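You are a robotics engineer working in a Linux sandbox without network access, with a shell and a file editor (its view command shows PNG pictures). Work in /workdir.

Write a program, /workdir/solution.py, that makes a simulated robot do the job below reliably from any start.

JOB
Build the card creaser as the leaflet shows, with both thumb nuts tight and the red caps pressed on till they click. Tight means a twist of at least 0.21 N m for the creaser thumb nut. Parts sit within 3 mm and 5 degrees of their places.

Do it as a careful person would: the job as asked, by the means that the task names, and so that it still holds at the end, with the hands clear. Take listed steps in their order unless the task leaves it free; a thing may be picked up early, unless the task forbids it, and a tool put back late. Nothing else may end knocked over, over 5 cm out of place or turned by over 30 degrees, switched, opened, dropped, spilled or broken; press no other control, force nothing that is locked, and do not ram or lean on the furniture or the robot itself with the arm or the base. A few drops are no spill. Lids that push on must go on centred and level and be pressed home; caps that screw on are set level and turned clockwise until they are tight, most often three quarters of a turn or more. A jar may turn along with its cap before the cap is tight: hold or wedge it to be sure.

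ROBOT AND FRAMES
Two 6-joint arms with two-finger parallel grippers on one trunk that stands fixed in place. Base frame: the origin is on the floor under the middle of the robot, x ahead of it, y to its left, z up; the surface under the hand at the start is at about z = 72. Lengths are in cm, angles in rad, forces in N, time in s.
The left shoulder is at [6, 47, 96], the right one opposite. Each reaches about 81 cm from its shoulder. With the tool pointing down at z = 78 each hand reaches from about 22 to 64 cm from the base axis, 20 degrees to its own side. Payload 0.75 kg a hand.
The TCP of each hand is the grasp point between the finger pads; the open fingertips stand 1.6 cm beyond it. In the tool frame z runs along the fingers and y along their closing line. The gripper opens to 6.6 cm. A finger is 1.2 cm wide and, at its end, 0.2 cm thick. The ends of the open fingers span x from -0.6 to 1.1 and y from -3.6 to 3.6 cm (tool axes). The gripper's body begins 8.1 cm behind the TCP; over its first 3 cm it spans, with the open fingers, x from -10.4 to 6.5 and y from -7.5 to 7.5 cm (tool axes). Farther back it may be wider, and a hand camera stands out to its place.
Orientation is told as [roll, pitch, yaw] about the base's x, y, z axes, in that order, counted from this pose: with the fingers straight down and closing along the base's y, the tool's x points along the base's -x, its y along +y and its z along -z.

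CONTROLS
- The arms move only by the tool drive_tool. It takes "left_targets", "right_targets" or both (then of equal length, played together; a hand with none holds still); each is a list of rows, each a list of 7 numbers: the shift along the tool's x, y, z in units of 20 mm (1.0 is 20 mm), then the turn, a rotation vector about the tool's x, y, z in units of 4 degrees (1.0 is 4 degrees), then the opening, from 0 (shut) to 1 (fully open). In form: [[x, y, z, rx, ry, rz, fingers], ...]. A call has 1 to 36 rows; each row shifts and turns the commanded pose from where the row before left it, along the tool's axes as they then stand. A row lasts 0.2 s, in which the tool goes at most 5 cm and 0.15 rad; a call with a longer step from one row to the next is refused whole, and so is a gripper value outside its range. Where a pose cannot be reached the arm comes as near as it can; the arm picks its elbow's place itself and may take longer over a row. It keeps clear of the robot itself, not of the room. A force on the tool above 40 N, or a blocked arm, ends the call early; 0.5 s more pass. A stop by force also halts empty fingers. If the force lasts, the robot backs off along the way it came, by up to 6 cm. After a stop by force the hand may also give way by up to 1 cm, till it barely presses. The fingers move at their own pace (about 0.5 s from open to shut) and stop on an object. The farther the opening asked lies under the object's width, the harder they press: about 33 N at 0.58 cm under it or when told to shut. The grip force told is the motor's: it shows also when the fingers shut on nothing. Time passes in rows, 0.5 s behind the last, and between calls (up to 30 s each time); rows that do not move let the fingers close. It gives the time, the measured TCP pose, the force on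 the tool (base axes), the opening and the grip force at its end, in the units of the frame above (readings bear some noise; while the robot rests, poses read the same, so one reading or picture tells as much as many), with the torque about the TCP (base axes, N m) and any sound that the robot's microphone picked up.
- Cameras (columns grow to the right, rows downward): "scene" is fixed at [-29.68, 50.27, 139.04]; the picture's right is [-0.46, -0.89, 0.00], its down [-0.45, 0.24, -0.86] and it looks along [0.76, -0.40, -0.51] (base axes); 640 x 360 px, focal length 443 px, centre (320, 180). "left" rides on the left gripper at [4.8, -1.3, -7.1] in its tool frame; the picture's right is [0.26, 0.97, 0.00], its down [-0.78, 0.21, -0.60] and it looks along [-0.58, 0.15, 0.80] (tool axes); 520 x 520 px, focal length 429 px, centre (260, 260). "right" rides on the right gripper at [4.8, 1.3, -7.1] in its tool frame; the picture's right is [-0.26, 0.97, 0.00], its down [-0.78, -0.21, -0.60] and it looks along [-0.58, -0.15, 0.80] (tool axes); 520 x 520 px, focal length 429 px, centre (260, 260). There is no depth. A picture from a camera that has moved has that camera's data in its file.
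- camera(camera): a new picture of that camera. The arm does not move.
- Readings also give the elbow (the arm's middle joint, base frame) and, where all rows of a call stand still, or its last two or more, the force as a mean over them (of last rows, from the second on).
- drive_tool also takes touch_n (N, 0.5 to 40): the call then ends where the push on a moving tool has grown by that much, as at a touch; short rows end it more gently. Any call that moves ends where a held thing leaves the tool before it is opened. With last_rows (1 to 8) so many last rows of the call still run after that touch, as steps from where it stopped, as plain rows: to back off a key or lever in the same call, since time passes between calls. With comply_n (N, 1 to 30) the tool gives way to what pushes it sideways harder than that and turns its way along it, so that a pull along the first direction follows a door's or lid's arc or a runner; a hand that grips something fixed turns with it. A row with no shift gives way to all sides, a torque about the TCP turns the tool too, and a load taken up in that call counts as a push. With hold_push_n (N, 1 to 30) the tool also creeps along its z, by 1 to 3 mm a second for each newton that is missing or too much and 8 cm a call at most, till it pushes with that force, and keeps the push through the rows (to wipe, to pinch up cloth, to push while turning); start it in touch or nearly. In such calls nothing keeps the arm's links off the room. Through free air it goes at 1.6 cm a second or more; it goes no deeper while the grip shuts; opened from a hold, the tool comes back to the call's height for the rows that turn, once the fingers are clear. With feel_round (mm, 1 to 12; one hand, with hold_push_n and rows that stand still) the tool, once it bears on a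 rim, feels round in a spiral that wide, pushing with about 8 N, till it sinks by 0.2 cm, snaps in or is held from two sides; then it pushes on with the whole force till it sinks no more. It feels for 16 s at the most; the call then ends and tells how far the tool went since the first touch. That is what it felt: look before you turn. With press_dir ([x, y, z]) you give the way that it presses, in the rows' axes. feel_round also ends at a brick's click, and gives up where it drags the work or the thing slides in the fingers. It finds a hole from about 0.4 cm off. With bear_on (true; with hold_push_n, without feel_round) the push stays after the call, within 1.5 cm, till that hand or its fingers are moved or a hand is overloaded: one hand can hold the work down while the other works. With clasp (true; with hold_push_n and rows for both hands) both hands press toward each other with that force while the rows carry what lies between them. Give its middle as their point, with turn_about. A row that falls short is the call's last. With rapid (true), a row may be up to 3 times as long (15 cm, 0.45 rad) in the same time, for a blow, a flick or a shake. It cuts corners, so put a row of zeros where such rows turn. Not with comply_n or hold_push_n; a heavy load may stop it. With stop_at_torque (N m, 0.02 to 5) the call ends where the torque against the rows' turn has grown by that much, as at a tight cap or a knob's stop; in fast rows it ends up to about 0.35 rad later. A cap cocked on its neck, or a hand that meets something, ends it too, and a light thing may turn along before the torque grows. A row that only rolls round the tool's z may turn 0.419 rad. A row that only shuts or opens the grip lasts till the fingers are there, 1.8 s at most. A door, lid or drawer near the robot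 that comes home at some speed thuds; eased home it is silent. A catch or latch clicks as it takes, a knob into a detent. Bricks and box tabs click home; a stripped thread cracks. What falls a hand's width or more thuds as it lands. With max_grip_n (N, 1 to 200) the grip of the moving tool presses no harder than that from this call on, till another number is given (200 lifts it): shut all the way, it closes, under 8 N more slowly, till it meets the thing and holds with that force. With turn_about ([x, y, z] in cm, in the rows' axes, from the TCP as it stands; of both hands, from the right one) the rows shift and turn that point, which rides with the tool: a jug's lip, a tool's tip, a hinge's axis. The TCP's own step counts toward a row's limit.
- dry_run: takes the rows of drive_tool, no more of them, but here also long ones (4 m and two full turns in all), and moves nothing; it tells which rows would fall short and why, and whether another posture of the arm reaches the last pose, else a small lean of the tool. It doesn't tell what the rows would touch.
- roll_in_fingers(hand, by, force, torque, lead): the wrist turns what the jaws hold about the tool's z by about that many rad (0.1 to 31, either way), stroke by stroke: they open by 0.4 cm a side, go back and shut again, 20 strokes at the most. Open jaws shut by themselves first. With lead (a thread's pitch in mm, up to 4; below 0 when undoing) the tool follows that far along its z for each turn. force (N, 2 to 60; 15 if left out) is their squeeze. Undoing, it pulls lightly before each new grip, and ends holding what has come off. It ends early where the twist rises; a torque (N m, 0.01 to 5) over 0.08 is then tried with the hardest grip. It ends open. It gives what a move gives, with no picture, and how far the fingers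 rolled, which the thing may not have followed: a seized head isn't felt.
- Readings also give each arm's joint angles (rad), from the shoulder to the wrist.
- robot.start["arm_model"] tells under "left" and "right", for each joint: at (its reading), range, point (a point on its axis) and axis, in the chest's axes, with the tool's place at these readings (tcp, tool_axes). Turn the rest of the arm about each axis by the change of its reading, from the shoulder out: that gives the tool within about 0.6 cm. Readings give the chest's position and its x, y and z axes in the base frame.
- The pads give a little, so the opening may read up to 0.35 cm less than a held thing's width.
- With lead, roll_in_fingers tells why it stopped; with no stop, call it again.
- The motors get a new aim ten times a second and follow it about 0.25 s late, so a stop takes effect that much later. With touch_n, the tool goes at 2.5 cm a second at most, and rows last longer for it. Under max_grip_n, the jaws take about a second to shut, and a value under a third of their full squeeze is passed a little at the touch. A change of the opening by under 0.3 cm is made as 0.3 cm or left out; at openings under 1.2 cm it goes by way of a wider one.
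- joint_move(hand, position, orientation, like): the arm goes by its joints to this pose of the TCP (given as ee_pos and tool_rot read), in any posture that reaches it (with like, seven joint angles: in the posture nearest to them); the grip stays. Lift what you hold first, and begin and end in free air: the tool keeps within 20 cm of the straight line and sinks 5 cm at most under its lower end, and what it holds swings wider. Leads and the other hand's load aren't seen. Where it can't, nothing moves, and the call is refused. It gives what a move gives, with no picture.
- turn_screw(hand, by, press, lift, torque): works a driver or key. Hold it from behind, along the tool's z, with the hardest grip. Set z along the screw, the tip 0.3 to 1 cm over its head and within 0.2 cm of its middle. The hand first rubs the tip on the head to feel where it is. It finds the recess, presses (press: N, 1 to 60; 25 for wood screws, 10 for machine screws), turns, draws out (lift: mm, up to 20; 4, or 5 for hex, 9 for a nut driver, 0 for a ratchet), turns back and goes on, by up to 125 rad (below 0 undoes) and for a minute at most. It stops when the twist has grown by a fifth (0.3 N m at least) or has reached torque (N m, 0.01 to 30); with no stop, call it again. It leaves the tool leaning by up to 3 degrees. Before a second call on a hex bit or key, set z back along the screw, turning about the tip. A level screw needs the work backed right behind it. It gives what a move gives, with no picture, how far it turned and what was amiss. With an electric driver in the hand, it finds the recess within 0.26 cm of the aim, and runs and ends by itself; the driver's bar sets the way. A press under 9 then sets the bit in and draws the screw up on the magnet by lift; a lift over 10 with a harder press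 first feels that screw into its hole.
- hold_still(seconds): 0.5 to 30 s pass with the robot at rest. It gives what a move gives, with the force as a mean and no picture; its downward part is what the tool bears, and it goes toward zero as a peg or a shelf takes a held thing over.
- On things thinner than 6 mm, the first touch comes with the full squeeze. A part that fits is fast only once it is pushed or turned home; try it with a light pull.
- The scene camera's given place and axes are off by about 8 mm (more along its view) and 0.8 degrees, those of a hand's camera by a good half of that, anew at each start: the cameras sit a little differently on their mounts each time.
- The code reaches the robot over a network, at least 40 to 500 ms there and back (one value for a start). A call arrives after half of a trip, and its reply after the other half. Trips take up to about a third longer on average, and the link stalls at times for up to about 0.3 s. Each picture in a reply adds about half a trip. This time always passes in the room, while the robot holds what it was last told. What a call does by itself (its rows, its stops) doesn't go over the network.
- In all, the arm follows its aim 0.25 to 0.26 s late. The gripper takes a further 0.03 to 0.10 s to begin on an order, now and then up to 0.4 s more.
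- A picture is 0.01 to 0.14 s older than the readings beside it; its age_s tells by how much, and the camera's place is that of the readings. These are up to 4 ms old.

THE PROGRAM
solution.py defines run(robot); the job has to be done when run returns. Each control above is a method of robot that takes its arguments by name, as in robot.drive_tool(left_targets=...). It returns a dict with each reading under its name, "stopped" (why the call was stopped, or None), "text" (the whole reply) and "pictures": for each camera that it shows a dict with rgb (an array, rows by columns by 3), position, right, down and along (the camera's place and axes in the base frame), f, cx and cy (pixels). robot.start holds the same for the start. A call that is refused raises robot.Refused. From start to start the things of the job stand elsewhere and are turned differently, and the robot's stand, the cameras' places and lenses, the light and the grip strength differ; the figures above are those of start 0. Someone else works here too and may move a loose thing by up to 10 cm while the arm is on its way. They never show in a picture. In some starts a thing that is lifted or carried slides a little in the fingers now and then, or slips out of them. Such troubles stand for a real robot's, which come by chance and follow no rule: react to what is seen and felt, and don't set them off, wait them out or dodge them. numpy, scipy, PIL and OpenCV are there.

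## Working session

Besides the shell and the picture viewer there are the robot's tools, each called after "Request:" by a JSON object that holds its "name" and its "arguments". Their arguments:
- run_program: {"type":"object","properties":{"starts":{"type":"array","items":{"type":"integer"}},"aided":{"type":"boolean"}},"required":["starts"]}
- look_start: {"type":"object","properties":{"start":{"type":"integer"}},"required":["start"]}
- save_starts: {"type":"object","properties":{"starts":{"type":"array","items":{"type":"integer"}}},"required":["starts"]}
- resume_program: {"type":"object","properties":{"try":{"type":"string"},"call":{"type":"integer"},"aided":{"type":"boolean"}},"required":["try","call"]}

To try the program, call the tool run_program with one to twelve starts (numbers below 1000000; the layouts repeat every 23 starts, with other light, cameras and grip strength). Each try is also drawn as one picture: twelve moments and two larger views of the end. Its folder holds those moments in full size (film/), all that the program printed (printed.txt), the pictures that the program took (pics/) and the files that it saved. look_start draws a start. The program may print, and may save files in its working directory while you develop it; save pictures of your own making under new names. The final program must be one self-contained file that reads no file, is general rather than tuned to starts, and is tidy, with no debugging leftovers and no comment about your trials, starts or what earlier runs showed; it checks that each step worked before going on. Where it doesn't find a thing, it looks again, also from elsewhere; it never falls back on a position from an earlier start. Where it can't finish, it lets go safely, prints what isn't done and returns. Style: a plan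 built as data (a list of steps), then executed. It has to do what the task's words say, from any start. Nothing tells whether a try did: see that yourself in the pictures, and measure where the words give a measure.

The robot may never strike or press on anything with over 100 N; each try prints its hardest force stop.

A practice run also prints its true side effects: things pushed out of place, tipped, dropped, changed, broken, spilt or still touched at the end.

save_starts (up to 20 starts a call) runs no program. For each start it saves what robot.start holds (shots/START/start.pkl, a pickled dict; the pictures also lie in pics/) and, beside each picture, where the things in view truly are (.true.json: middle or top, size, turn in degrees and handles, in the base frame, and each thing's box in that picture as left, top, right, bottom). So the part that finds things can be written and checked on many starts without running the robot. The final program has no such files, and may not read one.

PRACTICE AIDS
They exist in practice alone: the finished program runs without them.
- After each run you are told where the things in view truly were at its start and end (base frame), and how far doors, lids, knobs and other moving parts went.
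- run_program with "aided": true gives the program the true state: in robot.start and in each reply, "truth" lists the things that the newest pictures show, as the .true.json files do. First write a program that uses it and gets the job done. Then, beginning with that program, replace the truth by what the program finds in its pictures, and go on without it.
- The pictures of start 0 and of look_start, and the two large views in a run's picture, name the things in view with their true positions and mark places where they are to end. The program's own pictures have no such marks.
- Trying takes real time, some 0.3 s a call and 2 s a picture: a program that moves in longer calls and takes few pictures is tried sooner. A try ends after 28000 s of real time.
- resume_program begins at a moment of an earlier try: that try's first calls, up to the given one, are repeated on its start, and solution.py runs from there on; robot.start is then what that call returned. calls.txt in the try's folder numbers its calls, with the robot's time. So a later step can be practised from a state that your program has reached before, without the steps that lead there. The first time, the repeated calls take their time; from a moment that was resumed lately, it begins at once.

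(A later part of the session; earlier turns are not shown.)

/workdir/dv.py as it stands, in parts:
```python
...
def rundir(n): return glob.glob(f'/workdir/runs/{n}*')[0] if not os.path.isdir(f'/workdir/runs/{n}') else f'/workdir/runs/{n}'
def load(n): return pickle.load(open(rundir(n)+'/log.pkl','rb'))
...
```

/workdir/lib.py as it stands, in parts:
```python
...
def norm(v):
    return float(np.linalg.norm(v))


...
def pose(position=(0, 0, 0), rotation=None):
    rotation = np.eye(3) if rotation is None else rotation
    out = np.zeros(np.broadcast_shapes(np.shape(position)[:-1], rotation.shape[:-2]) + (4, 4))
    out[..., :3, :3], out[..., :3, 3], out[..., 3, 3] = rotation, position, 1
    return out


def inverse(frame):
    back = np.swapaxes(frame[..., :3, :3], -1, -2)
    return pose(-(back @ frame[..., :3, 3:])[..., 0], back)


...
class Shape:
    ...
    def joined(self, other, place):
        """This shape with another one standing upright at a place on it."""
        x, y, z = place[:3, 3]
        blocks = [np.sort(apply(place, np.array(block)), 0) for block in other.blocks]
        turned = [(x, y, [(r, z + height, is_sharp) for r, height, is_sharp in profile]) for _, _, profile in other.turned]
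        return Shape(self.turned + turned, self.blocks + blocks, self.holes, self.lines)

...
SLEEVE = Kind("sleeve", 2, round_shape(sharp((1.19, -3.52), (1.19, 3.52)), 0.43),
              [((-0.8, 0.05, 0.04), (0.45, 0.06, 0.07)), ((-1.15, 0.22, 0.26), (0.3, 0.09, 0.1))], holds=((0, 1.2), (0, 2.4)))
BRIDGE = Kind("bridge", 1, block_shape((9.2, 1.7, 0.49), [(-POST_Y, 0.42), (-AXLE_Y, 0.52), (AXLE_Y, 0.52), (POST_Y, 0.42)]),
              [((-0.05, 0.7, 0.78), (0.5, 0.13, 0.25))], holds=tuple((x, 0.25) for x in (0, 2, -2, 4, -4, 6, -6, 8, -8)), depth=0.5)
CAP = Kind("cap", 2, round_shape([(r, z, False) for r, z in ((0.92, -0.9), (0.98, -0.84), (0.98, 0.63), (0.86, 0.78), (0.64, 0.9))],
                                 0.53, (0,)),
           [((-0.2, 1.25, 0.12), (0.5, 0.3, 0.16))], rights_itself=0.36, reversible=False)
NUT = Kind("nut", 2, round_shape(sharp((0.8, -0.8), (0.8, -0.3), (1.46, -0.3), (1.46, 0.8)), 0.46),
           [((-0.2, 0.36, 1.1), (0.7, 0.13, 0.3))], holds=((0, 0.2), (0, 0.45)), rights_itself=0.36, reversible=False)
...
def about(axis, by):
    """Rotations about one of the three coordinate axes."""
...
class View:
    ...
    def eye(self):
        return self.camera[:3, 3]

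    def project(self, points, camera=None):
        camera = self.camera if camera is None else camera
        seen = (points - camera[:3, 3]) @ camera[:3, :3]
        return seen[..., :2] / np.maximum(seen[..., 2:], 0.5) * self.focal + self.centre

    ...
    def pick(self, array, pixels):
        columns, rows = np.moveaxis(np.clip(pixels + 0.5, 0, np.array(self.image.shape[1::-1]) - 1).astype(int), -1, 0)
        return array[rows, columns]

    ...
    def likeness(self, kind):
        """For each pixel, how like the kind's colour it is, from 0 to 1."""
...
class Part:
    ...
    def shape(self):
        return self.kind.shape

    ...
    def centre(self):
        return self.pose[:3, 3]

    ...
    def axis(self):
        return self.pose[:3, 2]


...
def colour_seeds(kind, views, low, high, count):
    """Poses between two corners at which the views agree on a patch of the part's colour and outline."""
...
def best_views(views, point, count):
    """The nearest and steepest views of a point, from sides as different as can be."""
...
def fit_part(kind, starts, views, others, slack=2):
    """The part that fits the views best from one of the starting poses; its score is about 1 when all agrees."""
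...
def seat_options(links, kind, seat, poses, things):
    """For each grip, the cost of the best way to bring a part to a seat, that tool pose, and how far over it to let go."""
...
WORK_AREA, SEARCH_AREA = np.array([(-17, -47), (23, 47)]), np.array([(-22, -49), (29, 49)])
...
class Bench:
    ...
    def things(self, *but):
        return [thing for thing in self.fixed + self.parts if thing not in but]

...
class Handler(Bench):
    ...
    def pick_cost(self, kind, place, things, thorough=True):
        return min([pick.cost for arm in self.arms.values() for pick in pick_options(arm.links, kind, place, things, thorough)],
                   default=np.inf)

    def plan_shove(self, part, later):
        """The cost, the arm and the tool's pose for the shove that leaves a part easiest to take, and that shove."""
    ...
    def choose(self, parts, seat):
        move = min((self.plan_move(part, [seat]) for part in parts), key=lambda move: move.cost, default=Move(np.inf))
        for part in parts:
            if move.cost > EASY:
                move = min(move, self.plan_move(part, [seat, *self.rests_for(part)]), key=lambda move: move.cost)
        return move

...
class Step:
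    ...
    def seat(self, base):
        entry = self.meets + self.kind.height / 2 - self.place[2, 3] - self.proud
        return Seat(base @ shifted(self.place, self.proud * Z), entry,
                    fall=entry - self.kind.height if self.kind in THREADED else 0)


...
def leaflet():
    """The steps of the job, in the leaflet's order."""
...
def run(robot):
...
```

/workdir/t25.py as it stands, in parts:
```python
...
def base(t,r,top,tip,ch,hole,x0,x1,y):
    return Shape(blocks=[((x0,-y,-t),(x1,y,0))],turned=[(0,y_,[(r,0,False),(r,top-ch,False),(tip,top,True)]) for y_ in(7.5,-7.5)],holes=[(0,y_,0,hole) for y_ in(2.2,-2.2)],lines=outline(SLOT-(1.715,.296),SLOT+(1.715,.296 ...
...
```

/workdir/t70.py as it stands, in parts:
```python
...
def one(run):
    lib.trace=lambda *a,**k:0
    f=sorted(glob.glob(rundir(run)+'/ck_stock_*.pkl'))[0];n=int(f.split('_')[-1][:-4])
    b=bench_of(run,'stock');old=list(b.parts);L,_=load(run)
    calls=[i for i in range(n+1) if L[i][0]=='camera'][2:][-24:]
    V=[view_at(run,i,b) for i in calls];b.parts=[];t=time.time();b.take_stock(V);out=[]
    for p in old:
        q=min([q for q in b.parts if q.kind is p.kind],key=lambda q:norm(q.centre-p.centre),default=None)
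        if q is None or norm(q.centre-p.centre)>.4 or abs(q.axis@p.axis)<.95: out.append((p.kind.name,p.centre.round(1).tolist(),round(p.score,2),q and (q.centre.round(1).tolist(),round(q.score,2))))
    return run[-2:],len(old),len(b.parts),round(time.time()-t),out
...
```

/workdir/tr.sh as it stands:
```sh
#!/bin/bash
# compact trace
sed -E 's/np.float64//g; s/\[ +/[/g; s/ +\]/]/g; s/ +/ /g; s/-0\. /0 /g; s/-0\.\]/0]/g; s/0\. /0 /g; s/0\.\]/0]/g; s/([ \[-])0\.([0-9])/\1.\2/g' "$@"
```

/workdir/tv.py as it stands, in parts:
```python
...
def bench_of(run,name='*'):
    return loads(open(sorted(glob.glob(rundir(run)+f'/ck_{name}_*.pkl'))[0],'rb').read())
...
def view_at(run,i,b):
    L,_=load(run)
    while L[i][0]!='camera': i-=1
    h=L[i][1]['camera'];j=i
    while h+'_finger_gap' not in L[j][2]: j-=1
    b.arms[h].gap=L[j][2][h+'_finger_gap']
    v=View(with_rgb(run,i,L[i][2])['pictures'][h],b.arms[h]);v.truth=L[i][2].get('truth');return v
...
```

Request:
{"name": "run_program", "arguments": {"starts": [70,71,72,73,74,75,76,77,78,79,80,85], "aided": true}}

```text
start 70: the program ran to its end; ended at 1443 s after 609 calls; force stops 0; side effects: none; picture: runs/042_start70/film.png
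truly, at the start (base frame, cm): steel axle middle [46.0, -26.5, 79.0], turned -90.0 degrees; steel axle middle [46.0, -32.5, 79.0], turned -90.0 degrees; creasing wheel middle [28.0, 25.0, 73.9], turned -90.0 degrees; spacer ring middle [51.5, 23.1, 73.9], turned 19.0 degrees; creasing wheel middle [23.3, 13.7, 73.9], turned 82.0 degrees; spacer ring middle [53.2, -0.8, 73.5], turned 94.0 degrees; creasing wheel middle [23.3, -16.5, 73.9], turned -67.0 degrees; spacer ring middle [34.2, 18.0, 73.9], turned -139.0 degrees; creasing wheel middle [36.5, 25.0, 73.9], turned -90.0 degrees; spacer ring middle [45.7, 24.0, 73.9], turned -16.0 degrees; creasing wheel middle [53.0, 11.6, 73.7], turned 61.0 degrees; spacer ring middle [34.0, 5.0, 73.9], turned 73.0 degrees; post sleeve middle [51.2, -15.2, 76.8], turned -79.0 degrees; post sleeve middle [42.8, -51.4, 73.1], turned -1.0 degrees; bridge plate middle [46.5, -9.0, 73.7], turned -90.0 degrees; feed guide middle [46.0, -39.0, 77.8], turned -90.0 degrees
truly, at the end (base frame, cm): steel axle middle [38.2, -24.0, 78.4], turned -106.0 degrees; steel axle middle [45.8, -32.5, 79.0], turned -90.0 degrees; creasing wheel middle [28.0, 25.0, 73.9], turned -90.0 degrees; spacer ring middle [51.5, 23.1, 73.9], turned 19.0 degrees; creasing wheel middle [23.3, 13.7, 73.9], turned 82.0 degrees; spacer ring middle [53.2, -0.8, 73.5], turned 94.0 degrees; creasing wheel middle [23.3, -16.5, 73.9], turned -67.0 degrees; spacer ring middle [34.2, 18.0, 73.9], turned -139.0 degrees; creasing wheel middle [36.5, 25.0, 73.9], turned -90.0 degrees; spacer ring middle [45.7, 24.0, 73.9], turned -16.0 degrees; creasing wheel middle [53.0, 11.6, 73.7], turned 61.0 degrees; spacer ring middle [34.0, 5.0, 73.9], turned 73.0 degrees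; post sleeve middle [51.2, -15.2, 76.8], turned -79.0 degrees; post sleeve middle [42.8, -51.4, 73.1], turned -1.0 degrees; bridge plate middle [46.5, -9.0, 73.7], turned -90.0 degrees; feed guide middle [30.7, -9.2, 77.7], turned -90.0 degrees
guide done 270.3
axle failed no axle was found that the arms can bring to its place

start 71: the program ran to its end; ended at 1540 s after 652 calls; force stops 0; side effects: none; picture: runs/042_start71/film.png
truly, at the start (base frame, cm): steel axle middle [51.0, -31.5, 79.0], turned -90.0 degrees; steel axle middle [51.0, -37.5, 79.0], turned -90.0 degrees; creasing wheel middle [27.7, 23.1, 73.9], turned -147.0 degrees; spacer ring middle [31.4, 9.1, 73.9], turned 12.0 degrees; creasing wheel middle [49.9, 2.1, 73.9], turned -71.0 degrees; spacer ring middle [27.9, 1.7, 73.9], turned -133.0 degrees; creasing wheel middle [43.1, 11.7, 73.9], turned 126.0 degrees; spacer ring middle [54.7, 15.0, 73.9], turned -128.0 degrees; creasing wheel middle [42.2, 24.6, 73.9], turned -166.0 degrees; spacer ring middle [39.2, 0.0, 73.9], turned -172.0 degrees; creasing wheel middle [26.6, -6.9, 73.5], turned 154.0 degrees; spacer ring middle [59.2, -1.1, 73.4], turned -86.0 degrees; post sleeve middle [30.6, -16.5, 76.8], turned 106.0 degrees; post sleeve middle [27.8, -22.9, 76.8], turned -76.0 degrees; bridge plate middle [56.0, -17.8, 73.7], turned 93.0 degrees; feed guide middle [51.0, -44.0, 77.8], turned -90.0 degrees
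truly, at the end (base frame, cm): steel axle middle [50.9, -31.6, 79.0], turned -91.0 degrees; steel axle middle [38.5, 0.6, 73.7], turned -131.0 degrees; creasing wheel middle [27.7, 23.1, 73.9], turned -147.0 degrees; spacer ring middle [31.4, 9.1, 73.9], turned 12.0 degrees; creasing wheel middle [49.9, 2.1, 73.9], turned -71.0 degrees; spacer ring middle [27.9, 1.7, 73.9], turned -133.0 degrees; creasing wheel middle [43.1, 11.7, 73.9], turned 126.0 degrees; spacer ring middle [54.7, 15.0, 73.9], turned -128.0 degrees; creasing wheel middle [42.2, 24.6, 73.9], turned -166.0 degrees; spacer ring middle [40.6, 1.2, 73.9], turned -176.0 degrees; creasing wheel middle [26.6, -6.9, 73.5], turned 154.0 degrees; spacer ring middle [59.2, -1.1, 73.4], turned -86.0 degrees; post sleeve middle [30.6, -16.5, 76.8], turned 106.0 degrees; post sleeve middle [27.8, -22.9, 76.8], turned -76.0 degrees; bridge plate middle [56.0, -17.8, 73.7], turned 93.0 degrees; feed guide middle [35.6, -14.0, 77.7], turned -90.0 degrees
guide done 269.4
axle failed no axle was found that the arms can bring to its place

start 72: the program ran to its end; ended at 1621 s after 676 calls; force stops 0; side effects: none; picture: runs/042_start72/film.png
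truly, at the start (base frame, cm): steel axle middle [56.0, -16.5, 79.0], turned -90.0 degrees; steel axle middle [56.0, -22.5, 79.0], turned -90.0 degrees; creasing wheel middle [34.1, 39.3, 73.9], turned -83.0 degrees; spacer ring middle [35.1, 12.1, 73.9], turned 146.0 degrees; creasing wheel middle [61.5, 16.9, 73.9], turned -157.0 degrees; spacer ring middle [49.2, 39.6, 73.9], turned 1.0 degrees; creasing wheel middle [62.1, 32.2, 73.9], turned 31.0 degrees; spacer ring middle [36.1, 26.7, 73.9], turned -57.0 degrees; creasing wheel middle [42.1, 37.4, 73.9], turned -172.0 degrees; spacer ring middle [39.0, 19.7, 73.9], turned -151.0 degrees; creasing wheel middle [47.4, 26.5, 73.9], turned -113.0 degrees; spacer ring middle [32.7, 3.5, 73.9], turned 55.0 degrees; post sleeve middle [43.0, -13.1, 76.8], turned 21.0 degrees; post sleeve middle [61.3, -10.4, 76.8], turned 97.0 degrees; bridge plate middle [61.4, 4.4, 73.7], turned 13.0 degrees; feed guide middle [56.0, -29.0, 77.8], turned -90.0 degrees
truly, at the end (base frame, cm): steel axle middle [49.2, -21.0, 75.1], turned -82.0 degrees; steel axle middle [55.8, -22.6, 79.0], turned -90.0 degrees; creasing wheel middle [34.1, 39.3, 73.9], turned -83.0 degrees; spacer ring middle [35.1, 12.1, 73.9], turned 146.0 degrees; creasing wheel middle [61.5, 16.9, 73.9], turned -157.0 degrees; spacer ring middle [49.2, 39.6, 73.9], turned 1.0 degrees; creasing wheel middle [62.1, 32.2, 73.9], turned 31.0 degrees; spacer ring middle [36.1, 26.7, 73.9], turned -57.0 degrees; creasing wheel middle [42.1, 37.4, 73.9], turned -172.0 degrees; spacer ring middle [39.0, 19.7, 73.9], turned -151.0 degrees; creasing wheel middle [47.4, 26.5, 73.9], turned -113.0 degrees; spacer ring middle [32.7, 3.5, 73.9], turned 55.0 degrees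; post sleeve middle [43.0, -13.1, 76.8], turned 21.0 degrees; post sleeve middle [61.3, -10.4, 76.8], turned 97.0 degrees; bridge plate middle [54.4, 27.9, 73.7], turned -89.0 degrees; feed guide middle [40.7, 0.8, 77.7], turned -90.0 degrees
guide done 409.4
axle failed no axle was found that the arms can bring to its place

start 73: the program ran to its end; ended at 1476 s after 606 calls; force stops 0; side effects: none; picture: runs/042_start73/film.png
truly, at the start (base frame, cm): steel axle middle [46.0, -16.5, 79.0], turned -90.0 degrees; steel axle middle [46.0, -22.5, 79.0], turned -90.0 degrees; creasing wheel middle [23.4, 35.6, 73.9], turned 120.0 degrees; spacer ring middle [47.7, 14.1, 73.9], turned -143.0 degrees; creasing wheel middle [28.0, 26.5, 73.9], turned -90.0 degrees; spacer ring middle [53.3, 5.6, 73.4], turned -176.0 degrees; creasing wheel middle [47.1, 29.2, 73.9], turned 168.0 degrees; spacer ring middle [36.7, 28.1, 73.9], turned 174.0 degrees; creasing wheel middle [53.7, 21.7, 73.5], turned 164.0 degrees; spacer ring middle [52.2, -0.3, 73.9], turned -86.0 degrees; creasing wheel middle [36.9, 18.2, 73.9], turned 71.0 degrees; spacer ring middle [36.3, 36.5, 73.9], turned 146.0 degrees; post sleeve middle [23.7, 3.8, 76.8], turned 53.0 degrees; post sleeve middle [39.1, -30.0, 76.8], turned 47.0 degrees; bridge plate middle [46.5, 1.0, 73.7], turned -90.0 degrees; feed guide middle [46.0, -29.0, 77.8], turned -90.0 degrees
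truly, at the end (base frame, cm): steel axle middle [45.8, -16.7, 79.0], turned -91.0 degrees; steel axle middle [35.3, -11.8, 74.6], turned 152.0 degrees; creasing wheel middle [23.4, 35.6, 73.9], turned 120.0 degrees; spacer ring middle [47.7, 14.1, 73.9], turned -143.0 degrees; creasing wheel middle [28.0, 26.5, 73.9], turned -90.0 degrees; spacer ring middle [53.3, 5.6, 73.4], turned -176.0 degrees; creasing wheel middle [47.1, 29.2, 73.9], turned 168.0 degrees; spacer ring middle [36.7, 28.1, 73.9], turned 174.0 degrees; creasing wheel middle [53.7, 21.7, 73.5], turned 164.0 degrees; spacer ring middle [52.2, -0.3, 73.9], turned -86.0 degrees; creasing wheel middle [36.9, 18.2, 73.9], turned 71.0 degrees; spacer ring middle [36.3, 36.5, 73.9], turned 146.0 degrees; post sleeve middle [23.7, 3.8, 76.8], turned 53.0 degrees; post sleeve middle [39.1, -30.0, 76.8], turned 47.0 degrees; bridge plate middle [46.5, 1.0, 73.7], turned -90.0 degrees; feed guide middle [30.7, 0.8, 77.7], turned -90.0 degrees
guide done 280.3
axle failed no axle was found that the arms can bring to its place

start 74: the program ran to its end; ended at 1715 s after 691 calls; force stops 0; side effects: none; picture: runs/042_start74/film.png
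truly, at the start (base frame, cm): steel axle middle [61.0, -11.5, 79.0], turned -90.0 degrees; steel axle middle [61.0, -17.5, 79.0], turned -90.0 degrees; creasing wheel middle [39.1, 19.8, 73.9], turned -180.0 degrees; spacer ring middle [36.6, 39.9, 73.4], turned -160.0 degrees; creasing wheel middle [65.9, 24.1, 73.9], turned 176.0 degrees; spacer ring middle [52.4, 21.3, 73.9], turned -23.0 degrees; creasing wheel middle [39.0, 11.8, 73.9], turned 78.0 degrees; spacer ring middle [67.1, 9.0, 73.9], turned -43.0 degrees; creasing wheel middle [38.4, 29.6, 73.9], turned -98.0 degrees; spacer ring middle [52.8, 33.8, 73.9], turned -54.0 degrees; creasing wheel middle [45.2, 37.6, 73.9], turned 44.0 degrees; spacer ring middle [45.1, 22.9, 73.9], turned 177.0 degrees; post sleeve middle [47.7, -7.9, 76.8], turned 151.0 degrees; post sleeve middle [41.3, -29.5, 76.8], turned 45.0 degrees; bridge plate middle [61.5, 6.0, 73.7], turned -90.0 degrees; feed guide middle [61.0, -24.0, 77.8], turned -90.0 degrees
truly, at the end (base frame, cm): steel axle middle [45.4, -25.1, 73.7], turned 44.0 degrees; steel axle middle [60.9, -17.6, 79.0], turned -90.0 degrees; creasing wheel middle [39.1, 19.8, 73.9], turned -180.0 degrees; spacer ring middle [36.6, 39.9, 73.4], turned -160.0 degrees; creasing wheel middle [65.9, 24.1, 73.9], turned 176.0 degrees; spacer ring middle [52.4, 21.3, 73.9], turned -23.0 degrees; creasing wheel middle [39.0, 11.8, 73.9], turned 78.0 degrees; spacer ring middle [67.1, 9.0, 73.9], turned -43.0 degrees; creasing wheel middle [38.4, 29.6, 73.9], turned -98.0 degrees; spacer ring middle [52.8, 33.8, 73.9], turned -54.0 degrees; creasing wheel middle [45.2, 37.6, 73.9], turned 44.0 degrees; spacer ring middle [45.1, 22.9, 73.9], turned 177.0 degrees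; post sleeve middle [47.7, -7.9, 76.8], turned 151.0 degrees; post sleeve middle [41.3, -29.5, 76.8], turned 45.0 degrees; bridge plate middle [60.1, 10.7, 73.7], turned -78.0 degrees; feed guide middle [45.7, 5.8, 77.7], turned 90.0 degrees
guide done 418.4
axle failed no axle was found that the arms can bring to its place

start 75: the program ran to its end; ended at 1357 s after 578 calls; force stops 0; side effects: none; picture: runs/042_start75/film.png
truly, at the start (base frame, cm): steel axle middle [56.0, -31.5, 79.0], turned -90.0 degrees; steel axle middle [56.0, -37.5, 79.0], turned -90.0 degrees; creasing wheel middle [40.2, 24.0, 73.9], turned -80.0 degrees; spacer ring middle [61.0, 7.0, 73.9], turned 49.0 degrees; creasing wheel middle [31.9, -5.9, 73.7], turned -10.0 degrees; spacer ring middle [33.5, 8.1, 73.9], turned 59.0 degrees; creasing wheel middle [40.4, 3.6, 73.9], turned -94.0 degrees; spacer ring middle [58.6, -9.5, 73.9], turned -142.0 degrees; creasing wheel middle [50.8, 25.8, 73.6], turned -86.0 degrees; spacer ring middle [57.8, -0.4, 73.9], turned 102.0 degrees; creasing wheel middle [46.5, 11.5, 73.9], turned -90.0 degrees; spacer ring middle [35.4, 13.7, 73.9], turned -50.0 degrees; post sleeve middle [39.4, -49.7, 76.8], turned -41.0 degrees; post sleeve middle [61.6, -40.1, 76.8], turned 160.0 degrees; bridge plate middle [60.5, -21.2, 73.7], turned -174.0 degrees; feed guide middle [56.0, -44.0, 77.8], turned -90.0 degrees
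truly, at the end (base frame, cm): steel axle middle [56.0, -31.4, 79.0], turned -90.0 degrees; steel axle middle [37.3, -31.0, 78.4], turned -61.0 degrees; creasing wheel middle [40.2, 24.0, 73.9], turned -80.0 degrees; spacer ring middle [61.0, 7.0, 73.9], turned 49.0 degrees; creasing wheel middle [31.9, -5.9, 73.6], turned -10.0 degrees; spacer ring middle [33.5, 8.1, 73.9], turned 59.0 degrees; creasing wheel middle [40.4, 3.6, 73.9], turned -94.0 degrees; spacer ring middle [58.6, -9.5, 73.9], turned -142.0 degrees; creasing wheel middle [50.8, 25.8, 73.6], turned -86.0 degrees; spacer ring middle [57.8, -0.4, 73.9], turned 102.0 degrees; creasing wheel middle [46.5, 11.5, 73.9], turned -90.0 degrees; spacer ring middle [35.4, 13.7, 73.9], turned -50.0 degrees; post sleeve middle [39.4, -49.7, 76.8], turned -41.0 degrees; post sleeve middle [61.6, -40.1, 76.8], turned 161.0 degrees; bridge plate middle [60.5, -21.2, 73.7], turned -174.0 degrees; feed guide middle [40.7, -14.2, 77.7], turned -90.0 degrees
guide done 268.8
axle failed the axle took too many moves

start 76: the program ran to its end; ended at 1596 s after 701 calls; force stops 0; side effects: none; picture: runs/042_start76/film.png
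truly, at the start (base frame, cm): steel axle middle [51.0, -21.5, 79.0], turned -90.0 degrees; steel axle middle [51.0, -27.5, 79.0], turned -90.0 degrees; creasing wheel middle [48.4, 25.3, 73.9], turned 92.0 degrees; spacer ring middle [54.4, 23.3, 73.9], turned 107.0 degrees; creasing wheel middle [34.0, 26.1, 73.9], turned 93.0 degrees; spacer ring middle [26.7, 17.2, 73.4], turned 80.0 degrees; creasing wheel middle [41.9, 12.1, 73.9], turned -10.0 degrees; spacer ring middle [29.3, 1.3, 73.9], turned 39.0 degrees; creasing wheel middle [41.5, 30.0, 73.9], turned -90.0 degrees; spacer ring middle [56.4, -9.5, 73.9], turned -64.0 degrees; creasing wheel middle [41.5, 21.5, 73.9], turned -90.0 degrees; spacer ring middle [55.3, 17.9, 73.9], turned 155.0 degrees; post sleeve middle [28.9, -9.4, 76.8], turned -30.0 degrees; post sleeve middle [28.0, -26.1, 76.8], turned -166.0 degrees; bridge plate middle [55.9, 1.1, 73.7], turned 140.0 degrees; feed guide middle [51.0, -34.0, 77.8], turned -90.0 degrees
truly, at the end (base frame, cm): steel axle middle [51.0, -21.6, 79.0], turned -90.0 degrees; steel axle middle [39.5, -15.7, 73.7], turned -57.0 degrees; creasing wheel middle [48.4, 25.3, 73.9], turned 92.0 degrees; spacer ring middle [54.4, 23.3, 73.9], turned 107.0 degrees; creasing wheel middle [34.0, 26.1, 73.9], turned 93.0 degrees; spacer ring middle [26.7, 17.2, 73.4], turned 80.0 degrees; creasing wheel middle [41.9, 12.1, 73.9], turned -10.0 degrees; spacer ring middle [29.3, 1.3, 73.9], turned 39.0 degrees; creasing wheel middle [41.5, 30.0, 73.9], turned -90.0 degrees; spacer ring middle [56.4, -9.5, 73.9], turned -64.0 degrees; creasing wheel middle [41.5, 21.5, 73.9], turned -90.0 degrees; spacer ring middle [55.3, 17.9, 73.9], turned 155.0 degrees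; post sleeve middle [28.9, -9.4, 76.8], turned -30.0 degrees; post sleeve middle [28.0, -26.1, 76.8], turned -166.0 degrees; bridge plate middle [55.9, 1.1, 73.7], turned 140.0 degrees; feed guide middle [35.7, -4.2, 77.7], turned -90.0 degrees
guide done 249.3
axle failed no axle was found that the arms can bring to its place

start 77: the program ran to its end; ended at 1537 s after 574 calls; force stops 0; side effects: none; picture: runs/042_start77/film.png
truly, at the start (base frame, cm): steel axle middle [61.0, -21.5, 79.0], turned -90.0 degrees; steel axle middle [61.0, -27.5, 79.0], turned -90.0 degrees; creasing wheel middle [43.0, 25.2, 73.9], turned -93.0 degrees; spacer ring middle [45.3, 33.8, 73.9], turned -43.0 degrees; creasing wheel middle [61.8, 10.6, 73.9], turned -1.0 degrees; spacer ring middle [36.1, 7.0, 73.4], turned 85.0 degrees; creasing wheel middle [43.9, -17.9, 73.9], turned -16.0 degrees; spacer ring middle [36.1, 18.8, 73.4], turned 94.0 degrees; creasing wheel middle [52.9, 34.6, 73.9], turned 83.0 degrees; spacer ring middle [59.7, 18.2, 73.9], turned -163.0 degrees; creasing wheel middle [51.5, 21.5, 73.9], turned -90.0 degrees; spacer ring middle [66.3, 24.0, 73.9], turned 108.0 degrees; post sleeve middle [39.7, -44.8, 73.1], turned 174.0 degrees; post sleeve middle [39.5, -35.2, 76.8], turned -171.0 degrees; bridge plate middle [68.0, -9.6, 73.6], turned -173.0 degrees; feed guide middle [61.0, -34.0, 77.8], turned -90.0 degrees
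truly, at the end (base frame, cm): steel axle middle [60.8, -21.6, 79.0], turned -91.0 degrees; steel axle middle [47.0, -23.9, 73.7], turned -61.0 degrees; creasing wheel middle [43.0, 25.2, 73.9], turned -93.0 degrees; spacer ring middle [45.3, 33.8, 73.9], turned -43.0 degrees; creasing wheel middle [61.8, 10.6, 73.9], turned -1.0 degrees; spacer ring middle [36.1, 7.0, 73.4], turned 85.0 degrees; creasing wheel middle [43.9, -17.9, 73.9], turned -16.0 degrees; spacer ring middle [36.1, 18.8, 73.4], turned 94.0 degrees; creasing wheel middle [52.9, 34.6, 73.9], turned 83.0 degrees; spacer ring middle [59.7, 18.2, 73.9], turned -163.0 degrees; creasing wheel middle [51.5, 21.5, 73.9], turned -90.0 degrees; spacer ring middle [66.3, 24.0, 73.9], turned 108.0 degrees; post sleeve middle [39.7, -44.8, 73.1], turned 174.0 degrees; post sleeve middle [39.5, -35.2, 76.8], turned -171.0 degrees; bridge plate middle [68.0, -9.6, 73.6], turned -173.0 degrees; feed guide middle [45.7, -4.2, 77.7], turned -90.0 degrees
guide done 324.2
axle failed no axle was found that the arms can bring to its place

start 78: the program ran to its end; ended at 1354 s after 596 calls; force stops 0; side effects: none; picture: runs/042_start78/film.png
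truly, at the start (base frame, cm): steel axle middle [51.0, -26.5, 79.0], turned -90.0 degrees; steel axle middle [51.0, -32.5, 79.0], turned -90.0 degrees; creasing wheel middle [30.3, 18.9, 73.9], turned -1.0 degrees; spacer ring middle [30.4, 2.6, 73.9], turned -100.0 degrees; creasing wheel middle [28.5, -4.0, 73.9], turned 85.0 degrees; spacer ring middle [56.4, 10.2, 73.9], turned -163.0 degrees; creasing wheel middle [43.2, 6.4, 73.9], turned -170.0 degrees; spacer ring middle [42.8, 16.6, 73.9], turned 118.0 degrees; creasing wheel middle [41.1, 22.7, 73.9], turned 8.0 degrees; spacer ring middle [56.8, 23.5, 73.9], turned -169.0 degrees; creasing wheel middle [50.2, 21.0, 73.9], turned 111.0 degrees; spacer ring middle [56.8, -3.9, 73.9], turned 160.0 degrees; post sleeve middle [30.0, -12.5, 76.8], turned 82.0 degrees; post sleeve middle [61.4, -10.1, 73.1], turned -86.0 degrees; bridge plate middle [51.5, -9.0, 73.7], turned -90.0 degrees; feed guide middle [51.0, -39.0, 77.8], turned -90.0 degrees
truly, at the end (base frame, cm): steel axle middle [50.8, -26.6, 79.0], turned -91.0 degrees; steel axle middle [37.2, -28.9, 78.4], turned -59.0 degrees; creasing wheel middle [30.3, 18.9, 73.9], turned -1.0 degrees; spacer ring middle [30.4, 2.6, 73.9], turned -100.0 degrees; creasing wheel middle [28.5, -4.0, 73.9], turned 85.0 degrees; spacer ring middle [56.4, 10.2, 73.9], turned -163.0 degrees; creasing wheel middle [43.2, 6.4, 73.9], turned -170.0 degrees; spacer ring middle [42.8, 16.6, 73.9], turned 118.0 degrees; creasing wheel middle [41.1, 22.7, 73.9], turned 8.0 degrees; spacer ring middle [56.8, 23.5, 73.9], turned -169.0 degrees; creasing wheel middle [50.2, 21.0, 73.9], turned 111.0 degrees; spacer ring middle [56.8, -3.9, 73.9], turned 160.0 degrees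; post sleeve middle [30.0, -12.5, 76.8], turned 82.0 degrees; post sleeve middle [61.4, -10.1, 73.1], turned -86.0 degrees; bridge plate middle [51.5, -9.0, 73.7], turned -90.0 degrees; feed guide middle [35.7, -9.2, 77.7], turned -90.0 degrees
guide done 264.6
axle failed no axle was found that the arms can bring to its place

start 79: the program ran to its end; ended at 1753 s after 690 calls; force stops 0; side effects: none; picture: runs/042_start79/film.png
truly, at the start (base frame, cm): steel axle middle [51.0, -21.5, 79.0], turned -90.0 degrees; steel axle middle [51.0, -27.5, 79.0], turned -90.0 degrees; creasing wheel middle [43.1, 29.8, 73.9], turned -125.0 degrees; spacer ring middle [38.6, 15.9, 73.9], turned 75.0 degrees; creasing wheel middle [31.7, 23.0, 73.9], turned 2.0 degrees; spacer ring middle [55.0, 11.2, 73.9], turned -55.0 degrees; creasing wheel middle [28.8, 12.9, 73.9], turned 179.0 degrees; spacer ring middle [56.8, 20.0, 73.9], turned -134.0 degrees; creasing wheel middle [58.7, 29.1, 73.5], turned -161.0 degrees; spacer ring middle [50.0, 11.4, 73.9], turned -90.0 degrees; creasing wheel middle [34.4, 34.0, 73.9], turned -130.0 degrees; spacer ring middle [48.4, 16.5, 73.9], turned 41.0 degrees; post sleeve middle [56.2, -24.5, 76.8], turned 89.0 degrees; post sleeve middle [48.1, -0.1, 76.8], turned 109.0 degrees; bridge plate middle [57.6, -3.3, 73.7], turned 119.0 degrees; feed guide middle [51.0, -34.0, 77.8], turned -90.0 degrees
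truly, at the end (base frame, cm): steel axle middle [50.8, -21.6, 79.0], turned -91.0 degrees; steel axle middle [42.0, -14.8, 73.7], turned 124.0 degrees; creasing wheel middle [43.1, 29.8, 73.9], turned -125.0 degrees; spacer ring middle [38.6, 15.9, 73.9], turned 75.0 degrees; creasing wheel middle [31.7, 23.0, 73.9], turned 2.0 degrees; spacer ring middle [55.0, 11.2, 73.9], turned -55.0 degrees; creasing wheel middle [28.8, 12.9, 73.9], turned 179.0 degrees; spacer ring middle [56.8, 20.0, 73.9], turned -134.0 degrees; creasing wheel middle [58.7, 29.1, 73.5], turned -161.0 degrees; spacer ring middle [50.0, 11.4, 73.9], turned -90.0 degrees; creasing wheel middle [34.4, 34.0, 73.9], turned -130.0 degrees; spacer ring middle [48.4, 16.5, 73.9], turned 41.0 degrees; post sleeve middle [56.2, -24.5, 76.8], turned 89.0 degrees; post sleeve middle [48.1, -0.1, 76.8], turned 109.0 degrees; bridge plate middle [57.6, -3.3, 73.7], turned 119.0 degrees; feed guide middle [35.7, -4.2, 77.7], turned -90.0 degrees
guide done 287.6
axle failed no axle was found that the arms can bring to its place

start 80: the program ran to its end; ended at 1385 s after 595 calls; force stops 0; side effects: none; picture: runs/042_start80/film.png
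truly, at the start (base frame, cm): steel axle middle [51.0, -36.5, 79.0], turned -90.0 degrees; steel axle middle [51.0, -42.5, 79.0], turned -90.0 degrees; creasing wheel middle [28.3, -9.0, 73.9], turned 88.0 degrees; spacer ring middle [49.4, -6.3, 73.9], turned -135.0 degrees; creasing wheel middle [28.4, 18.3, 73.9], turned 165.0 degrees; spacer ring middle [56.2, 6.1, 73.9], turned 52.0 degrees; creasing wheel middle [41.1, 6.2, 73.9], turned 110.0 degrees; spacer ring middle [41.5, -5.1, 73.9], turned -62.0 degrees; creasing wheel middle [40.9, 19.3, 73.9], turned 71.0 degrees; spacer ring middle [31.9, 7.3, 73.9], turned -70.0 degrees; creasing wheel middle [49.7, 8.8, 73.9], turned -108.0 degrees; spacer ring middle [59.3, -22.9, 73.4], turned -84.0 degrees; post sleeve middle [29.3, -42.0, 76.8], turned 82.0 degrees; post sleeve middle [54.2, -60.4, 73.1], turned 17.0 degrees; bridge plate middle [51.5, -19.0, 73.7], turned -90.0 degrees; feed guide middle [51.0, -49.0, 77.8], turned -90.0 degrees
truly, at the end (base frame, cm): steel axle middle [51.0, -36.5, 79.0], turned -90.0 degrees; steel axle middle [33.2, 0.0, 78.4], turned -30.0 degrees; creasing wheel middle [28.3, -9.0, 73.9], turned 88.0 degrees; spacer ring middle [49.4, -6.3, 73.9], turned -135.0 degrees; creasing wheel middle [28.4, 18.3, 73.9], turned 165.0 degrees; spacer ring middle [56.2, 6.1, 73.9], turned 52.0 degrees; creasing wheel middle [41.1, 6.2, 73.9], turned 110.0 degrees; spacer ring middle [41.5, -5.1, 73.9], turned -62.0 degrees; creasing wheel middle [40.9, 19.3, 73.9], turned 71.0 degrees; spacer ring middle [31.9, 7.3, 73.9], turned -70.0 degrees; creasing wheel middle [49.7, 8.8, 73.9], turned -108.0 degrees; spacer ring middle [59.3, -22.9, 73.4], turned -84.0 degrees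; post sleeve middle [29.3, -42.0, 76.8], turned 82.0 degrees; post sleeve middle [54.2, -60.4, 73.1], turned 17.0 degrees; bridge plate middle [51.5, -19.0, 73.7], turned -90.0 degrees; feed guide middle [35.7, -19.2, 77.7], turned -90.0 degrees
guide done 260.9
axle failed no axle was found that the arms can bring to its place

start 85: the program ran to its end; ended at 1933 s after 799 calls; force stops 0; side effects: none; picture: runs/042_start85/film.png
truly, at the start (base frame, cm): steel axle middle [46.0, -6.5, 79.0], turned -90.0 degrees; steel axle middle [46.0, -12.5, 79.0], turned -90.0 degrees; creasing wheel middle [34.3, 45.0, 73.9], turned -77.0 degrees; spacer ring middle [37.6, 29.3, 73.9], turned -139.0 degrees; creasing wheel middle [43.8, 25.6, 73.9], turned -173.0 degrees; spacer ring middle [26.6, 30.7, 73.9], turned 165.0 degrees; creasing wheel middle [51.6, 36.6, 73.9], turned 124.0 degrees; spacer ring middle [24.3, 45.7, 73.9], turned -72.0 degrees; creasing wheel middle [51.5, 27.8, 73.9], turned 24.0 degrees; spacer ring middle [21.8, 11.8, 73.4], turned 19.0 degrees; creasing wheel middle [25.4, 37.2, 73.9], turned -87.0 degrees; spacer ring middle [25.3, 50.8, 73.4], turned 143.0 degrees; post sleeve middle [25.3, -0.7, 76.8], turned -179.0 degrees; post sleeve middle [37.8, -31.2, 73.1], turned -1.0 degrees; bridge plate middle [51.1, 13.1, 73.7], turned 173.0 degrees; feed guide middle [46.0, -19.0, 77.8], turned -90.0 degrees
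truly, at the end (base frame, cm): steel axle middle [46.6, 44.2, 73.7], turned -89.0 degrees; steel axle middle [46.0, -12.4, 79.0], turned -89.0 degrees; creasing wheel middle [34.3, 45.0, 73.9], turned -77.0 degrees; creasing wheel middle [51.6, 36.6, 73.9], turned 124.0 degrees; spacer ring middle [24.3, 45.7, 73.9], turned -72.0 degrees; spacer ring middle [21.8, 11.8, 73.4], turned 19.0 degrees; creasing wheel middle [25.4, 37.2, 73.9], turned -87.0 degrees; spacer ring middle [25.3, 50.8, 73.4], turned 143.0 degrees; post sleeve middle [25.3, -0.7, 76.8], turned -179.0 degrees; post sleeve middle [37.8, -31.2, 73.1], turned -1.0 degrees; bridge plate middle [51.1, 13.1, 73.7], turned 173.0 degrees; feed guide middle [30.7, 10.8, 77.7], turned 90.0 degrees; creaser thumb nut middle [53.5, -22.6, 73.4], turned -100.0 degrees; creaser thumb nut middle [23.6, -18.9, 74.0], turned -18.0 degrees; axle cap middle [51.7, 4.4, 74.1], turned -92.0 degrees; axle cap middle [32.6, -19.2, 74.1], turned 117.0 degrees
guide done 580.8
axle failed no axle was found that the arms can bring to its place
```

```bash
cd /workdir; for r in 70 74 76 75; do echo "--- $r"; ./tr.sh runs/042_start$r/trace.txt | sed -n '/laid down/,$p' | cut -c1-110 | head -22; done; for r in 77 74; do echo "--- $r"; ./tr.sh runs/042_start$r/trace.txt | sed '/feed guide/,$d' | cut -c1-120| head; done
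```

```text
--- 70
143 307s == laid down [38.16 -23.39 78.98] [0 0 1.]
152 322s search axle none
179 378s search axle .78 [51.37 18.89 73.14] [0 1. -.01]
185 394s rethink .14 [-.1 -.03 -.07 0 0 0]
185 394s search axle none
237 526s search axle none
247 552s search axle none
274 613s search axle none
326 746s search axle none
326 746s == left axle inf None None 0
326 746s setback no axle was found that the arms can bring to its place
330 761s locate .85 316 [.01 -.04 .01 0 0 0]
339 776s search axle none
366 837s search axle none
418 970s search axle none
418 970s == left axle inf None None 0
418 970s setback no axle was found that the arms can bring to its place
422 985s locate .84 316 [.02 .01 .01 0 0 0]
431 1000s search axle none
458 1061s search axle .79 [51.36 18.74 73.13] [0 1. -.01]
464 1076s rethink .33 [-.1 -.03 -.03 -.02 0 -.02]
464 1076s search axle none
--- 74
199 501s == laid down [46.47 -23.74 73.7] [-.71 .71 0]
209 522s search axle none
236 584s search axle .64 [46.57 -24. 73.82] [-.71 .7 .03]
243 604s rethink .43 [-.05 0 -.21 .03 .04 .09]
243 604s search axle none
294 728s search axle .57 [46.67 -23.72 73.52] [-.73 .68 .08]
301 751s rethink .57 [.13 -.13 -.26 -.07 -.07 -.05]
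301 751s search axle none
311 772s search axle none
339 840s search axle none
391 969s search axle .60 [46.85 -23.62 73.79] [-.71 .71 .01]
398 991s rethink .38 [-.06 -.06 -.15 .09 .09 .02]
398 991s search axle none
398 991s == left axle inf None None 0
398 991s setback no axle was found that the arms can bring to its place
402 1003s locate .89 311 [-.03 -.03 .01 0 0 0]
411 1018s search axle none
439 1087s search axle none
491 1216s search axle .65 [46.85 -23.63 73.51] [-.71 .71 -.01]
498 1238s rethink .54 [-.1 -.26 -.11 -.02 -.02 -.01]
498 1238s search axle none
498 1238s == left axle inf None None 0
--- 76
138 286s == laid down [40.63 -25.35 78.84] [.14 .09 .99]
147 300s search axle none
174 356s search axle .57 [66.08 38.72 72.63] [-.45 .89 0]
180 368s rethink .15 [.08 -.12 -.09 -.12 .14 -2.94]
180 368s search axle none
232 494s search axle .62 [38.94 -15.81 73.85] [.85 .53 -.01]
239 518s rethink .52 [.2 -.02 .02 0 0 0]
239 518s search axle .46 [56.67 -24.98 72.65] [-.02 -1. 0]
245 534s rethink .08 [.01 -.33 .2 0 0 0]
245 534s search axle none
254 551s search axle .62 [38.78 -15.63 74.71] [.86 .49 -.1]
260 570s rethink .46 [.27 -.21 -.51 .03 -.04 .03]
260 570s search axle none
287 623s search axle .58 [66.08 38.72 72.63] [-.45 .89 0]
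293 634s rethink .13 [.06 -.37 .16 -.03 .07 -3.11]
293 634s search axle none
345 760s search axle .63 [38.4 -16.05 73.83] [-.85 -.53 .02]
352 782s rethink .47 [.1 -.12 .2 .01 -.01 0]
352 782s search axle .48 [56.67 -25. 72.66] [-.02 -1. .01]
358 798s rethink .07 [.01 -.11 .24 0 0 0]
358 798s search axle none
358 798s == left axle inf None None 0
--- 75
145 312s == laid down [37.56 -30.54 78.77] [-.01 0 1.]
154 326s search axle none
181 388s search axle none
233 514s search axle none
243 540s search axle none
270 601s search axle none
322 726s search axle none
322 726s == left axle inf None None 0
322 726s setback no axle was found that the arms can bring to its place
326 742s locate .82 322 [0 .02 .01 0 0 0]
335 757s search axle none
362 818s search axle none
414 943s search axle .50 [61.95 -14. 73.34] [.01 -1. 0]
421 968s rethink .50 [.01 -.01 -.01 0 0 0]
421 968s search axle none
421 968s == left axle inf None None 0
421 968s setback no axle was found that the arms can bring to its place
424 974s locate .85 317 [-.03 0 0 0 0 0]
433 989s search axle none
460 1050s search axle .49 [62.68 -27.04 72.52] [-.01 1. .01]
467 1074s rethink .08 [-.1 .19 1.13 -.06 -.01 .13]
467 1074s search axle none
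--- 77
81 187s == ease nut inf inf inf
81 187s shove nut inf 8
81 187s == ease bridge 3.76 3.16 7.46
81 187s shove bridge inf 2.16
--- 74
82 172s == ease ring 3.88 3.88 7.34
82 172s shove ring 5.91 2.88
82 172s == ease bridge 3.43 3.71 7.04
82 172s shove bridge 1.65 2.43
85 209s examine bridge 1.07 [.03 .07 -.05 0 0 0]
90 228s shoved True [-2.75 4.76 -.14] [-.59 -.44 -.49 0 .01 -.01] [6.3 -3.3 -.8]
101 247s search bridge 1.06 [60.49 12.34 73.74] [-.01 0 1.]
```

```bash
cd /workdir && export OMP_NUM_THREADS=1 && for r in runs/042_*; do echo "${r: -2}: $(./tr.sh $r/trace.txt | sed '/feed guide/,$d' | grep -E '== |shove |setback' | cut -d' ' -f3- | tr '\n' ';')"; done; python3 - <<'EOF'
from t52 import *
lib.trace=lambda *a,**k:0
b=bench_of('042_start77','way')
for p in b.parts:
    if p.kind in (NUT,CAP,BRIDGE): print(p.kind.name,p.centre.round(1),p.axis.round(2),round(p.score,2),b.pick_cost(p.kind,p.pose,b.things(p)))
L,_=load('042_start77')
print({(x['name'],tuple(np.round(x['centre'],1).tolist()),x.get('tilt')) for c in L[:80] for x in c[2].get('truth',[]) or [] if 'nut' in x['name'] or 'cap' in x['name']})
EOF
```

```text
70: 
71: == ease ring 3.10 3.40 6.49;shove ring 10.05 2.10;
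72: == ease nut 5.39 .79 3.29;== ease bridge inf 5.06 9.20;shove bridge 10.13 4.06;
73: 
74: == ease ring 3.88 3.88 7.34;shove ring 5.91 2.88;== ease bridge 3.43 3.71 7.04;shove bridge 1.65 2.43;
75: 
76: 
77: == ease nut inf inf inf;shove nut inf 8;== ease bridge 3.76 3.16 7.46;shove bridge inf 2.16;
78: 
79: 
80: 
85: == ease sleeve inf inf inf;shove sleeve 6.53 8;setback the sleeve isn't where it was;
bridge [68.  -9.5 73.6] [ 0.12 -0.    0.99] 0.99 3.1573692548589927
cap [ 54.4 -27.9  74. ] [-0.04  0.01  1.  ] 0.99 0.04531818749182381
cap [ 39.4 -11.6  74.1] [ 0.   -0.01  1.  ] 0.96 0.0006699279262914154
nut [ 53.2 -40.1  73.9] [-0.01  0.05  1.  ] 0.93 0.009900660299006991
nut [ 67.4 -28.4  73.9] [-0.   -0.01  1.  ] 0.89 inf
set()
```

```bash
cd /workdir && export OMP_NUM_THREADS=1 && cat > t71.py <<'EOF'
from t52 import *
from multiprocessing import Pool
def sim(run):
    lib.trace=lambda *a,**k:0
    b=bench_of(run,'way');out=[];b.tried=[]
    for step in leaflet()[:-1]:
        for tr in range(4):
            parts=[p for p in b.parts if p.kind is step.kind]
            if not parts: out.append(step.kind.name+':NONE');part=None;break
            m=b.choose(parts,step.seat(b.creaser.pose))
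            if not np.isfinite(m.cost):
                out.append(f'{step.kind.name}:INF{[(p.centre.round().tolist(),round(b.plan_shove(p,())[0],1)) for p in parts]}');part=parts[0];break
            part=m.part;g=inverse(m.pick.frame)@m.pick.tool
            o=[(seat_options(m.arm.links,step.kind,s,g[None],b.things(part))[0][0]+s.work_left,s) for s in m.seats];c,s=min(o,key=lambda o:o[0])
            if m.cost>3.5 or not np.isfinite(c): out.append(f'{step.kind.name}{part.centre[:2].round().astype(int).tolist()}:{m.pick.cost:.1f}+{c:.1f}'+('' if s.entry else '>rest'))
            if s.entry: break
            part.pose=s.pose
        if part: b.parts.remove(part)
        b.creaser.shape=b.creaser.shape.joined(step.kind.shape,step.place)
    return run[-2:]+' '+' '.join(out)
if __name__=='__main__':
    with Pool(2) as p:
        for r in p.imap(sim,sorted(os.path.basename(r) for r in glob.glob('runs/042_*'))): print(r,flush=True)
EOF
time python3 t71.py; ./tr.sh runs/042_start85/trace.txt | sed '/feed guide/,$d' | cut -c1-130
```

```text
70 ring[53, 0]:0.9+3.6>rest wheel[53, 12]:0.7+3.0 nut[21, 3]:1.3+5.6>rest
71 ring[59, 0]:3.4+3.0>rest
72 
73 ring[53, 6]:0.5+3.2>rest cap[56, -6]:1.4+12.7>rest cap[28, -16]:1.3+7.9>rest cap[28, -16]:0.4+3.5>rest
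74 axle[62, -10]:1.4+3.8 ring[68, 11]:3.9+2.5
75 ring[61, 8]:1.3+2.5 ring[58, 0]:2.0+2.0
76 
77 ring[36, 7]:2.1+2.0 wheel[43, 25]:0.9+3.0 ring[45, 34]:0.0+3.4>rest ring[36, 19]:0.2+3.6>rest bridge[68, -10]:3.1+1.8
78 sleeve[62, -11]:1.3+2.9
79 sleeve:NONE bridge[58, -3]:2.9+2.1
80 ring[56, 6]:0.7+3.1>rest ring[59, -23]:0.5+3.4>rest sleeve[54, -60]:1.1+3.5>rest nut[26, -16]:0.1+5.1>rest
85 ring[22, 12]:0.3+3.3>rest sleeve:NONE nut[54, -23]:0.7+2.9>rest
87 172s == ease sleeve inf inf inf
87 172s shove sleeve 6.53 8
90 210s examine sleeve .17 [.51 -.33 .02 -.01 -.04 -.09]
90 210s examine sleeve .07 [-.02 .62 -.01 0 -.02 -.04]
90 210s setback the sleeve isn't where it was
93 216s locate .89 279 [0 -.01 .01 0 0 0]
102 231s search sleeve none
130 291s search sleeve .54 [55.87 14. 72.92] [-.98 .18 -.06]
136 305s rethink .04 [.59 -.25 .86 .19 .04 -2.36]
136 305s search sleeve none
188 435s search sleeve none
real	5m49.393s
user	11m7.424s
sys	0m5.648s
```

```bash
cd /workdir && export OMP_NUM_THREADS=1 && cat > t72.py <<'EOF'
from t52 import *
lib.trace=lambda *a,**k:0
rows=[]
for run,true in (('042_start79',[(56.2,-24.5,76.8),(48.1,-0.1,76.8)]),('042_start85',[(25.3,-.7,76.8),(37.8,-31.2,73.1)])):
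    f=sorted(glob.glob(rundir(run)+'/ck_stock_*.pkl'))[0];n=int(f.split('_')[-1][:-4])
    b=bench_of(run,'stock');L,_=load(run)
    print(run,[(p.centre.round(1).tolist(),p.axis.round(1).tolist(),round(p.score,2)) for p in b.parts if p.kind is SLEEVE])
    calls=[i for i in range(n+1) if L[i][0]=='camera'][2:][-24:];V=[view_at(run,i,b) for i in calls]
    low,high=b.base[:2,3]+WORK_AREA
    print([s[:3,3].round().astype(int).tolist() for s in colour_seeds(SLEEVE,V,low,high,12)])
    for c in true:
        c=np.array(c)
        if any(norm(p.centre-c)<2 for p in b.parts if p.kind is SLEEVE): continue
        W=best_views(V,c,3);row=[]
        for v in W:
            p=v.project(c).astype(int);x,y=np.clip(p-100,0,320)
            a=v.image[y:y+200,x:x+200];l=np.repeat(v.likeness(SLEEVE)[y:y+200,x:x+200,None].astype(np.float32)*255,3,2)
            row+=[a,l];print(np.log(v.pick(v.image,v.project(c))/v.arm.grey+.05)@np.array([[1 / 3, 1, 0], [1 / 3, -1, 1], [1 / 3, 0, -1]]))
        rows.append(np.hstack(row))
        R=[np.eye(3)] if c[2]>75 else about(2,np.radians(np.arange(0,180,15)))@about(1,np.pi/2)
        f=fit_part(SLEEVE,[pose(c,r) for r in R],W,[t for t in b.things() if t.shape is not SLEEVE.shape]);print('true start',f.score,f.centre,f.axis)
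cv2.imwrite('v/a.png',np.vstack(rows)[...,::-1].clip(0,255).astype(np.uint8))
EOF
python3 t72.py
```

```text
042_start79 [([48.5, -0.1, 76.7], [-0.0, -0.0, 1.0], np.float64(0.91))]
[[49, 0, 77], [61, 26, 77], [27, 19, 77], [27, 22, 77], [27, 10, 77], [58, 42, 77], [31, 35, 77], [27, 30, 77], [27, -22, 77], [27, -26, 77], [27, -31, 77], [44, 39, 77], [51, 0, 74], [59, -26, 74], [44, 41, 74], [44, 38, 74], [27, 28, 74], [27, 27, 74], [42, 5, 74], [27, 24, 74], [27, 12, 74], [27, 19, 74], [27, -36, 74], [27, -24, 74]]
[-0.961  0.269  0.334]
[-0.937  0.274  0.294]
[-1.347  0.278  0.205]
true start 0.986686870427183 [ 56.582 -24.642  76.532] [ 0.005 -0.001  1.   ]
042_start85 [([25.4, -0.7, 76.7], [0.0, 0.0, 1.0], np.float64(0.96)), ([55.8, 13.8, 73.0], [-1.0, 0.1, 0.0], np.float64(0.74))]
[[37, -31, 77], [25, -1, 77], [37, -29, 77], [22, 45, 77], [22, 38, 77], [23, 50, 77], [23, 30, 77], [33, -29, 77], [22, -19, 77], [19, 16, 77], [22, -24, 77], [22, -11, 77], [38, -31, 74], [22, 38, 74], [22, 36, 74], [23, 48, 74], [22, 45, 74], [24, -2, 74], [56, 15, 74], [22, 31, 74], [22, -20, 74], [40, 53, 74], [30, 6, 74], [22, 10, 74]]
[-0.461  0.08   0.067]
[-0.407  0.1    0.077]
[-0.111  0.109  0.08 ]
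true start 0.695951908610794 [ 37.879 -31.221  72.966] [ 0.017  1.    -0.006]
```

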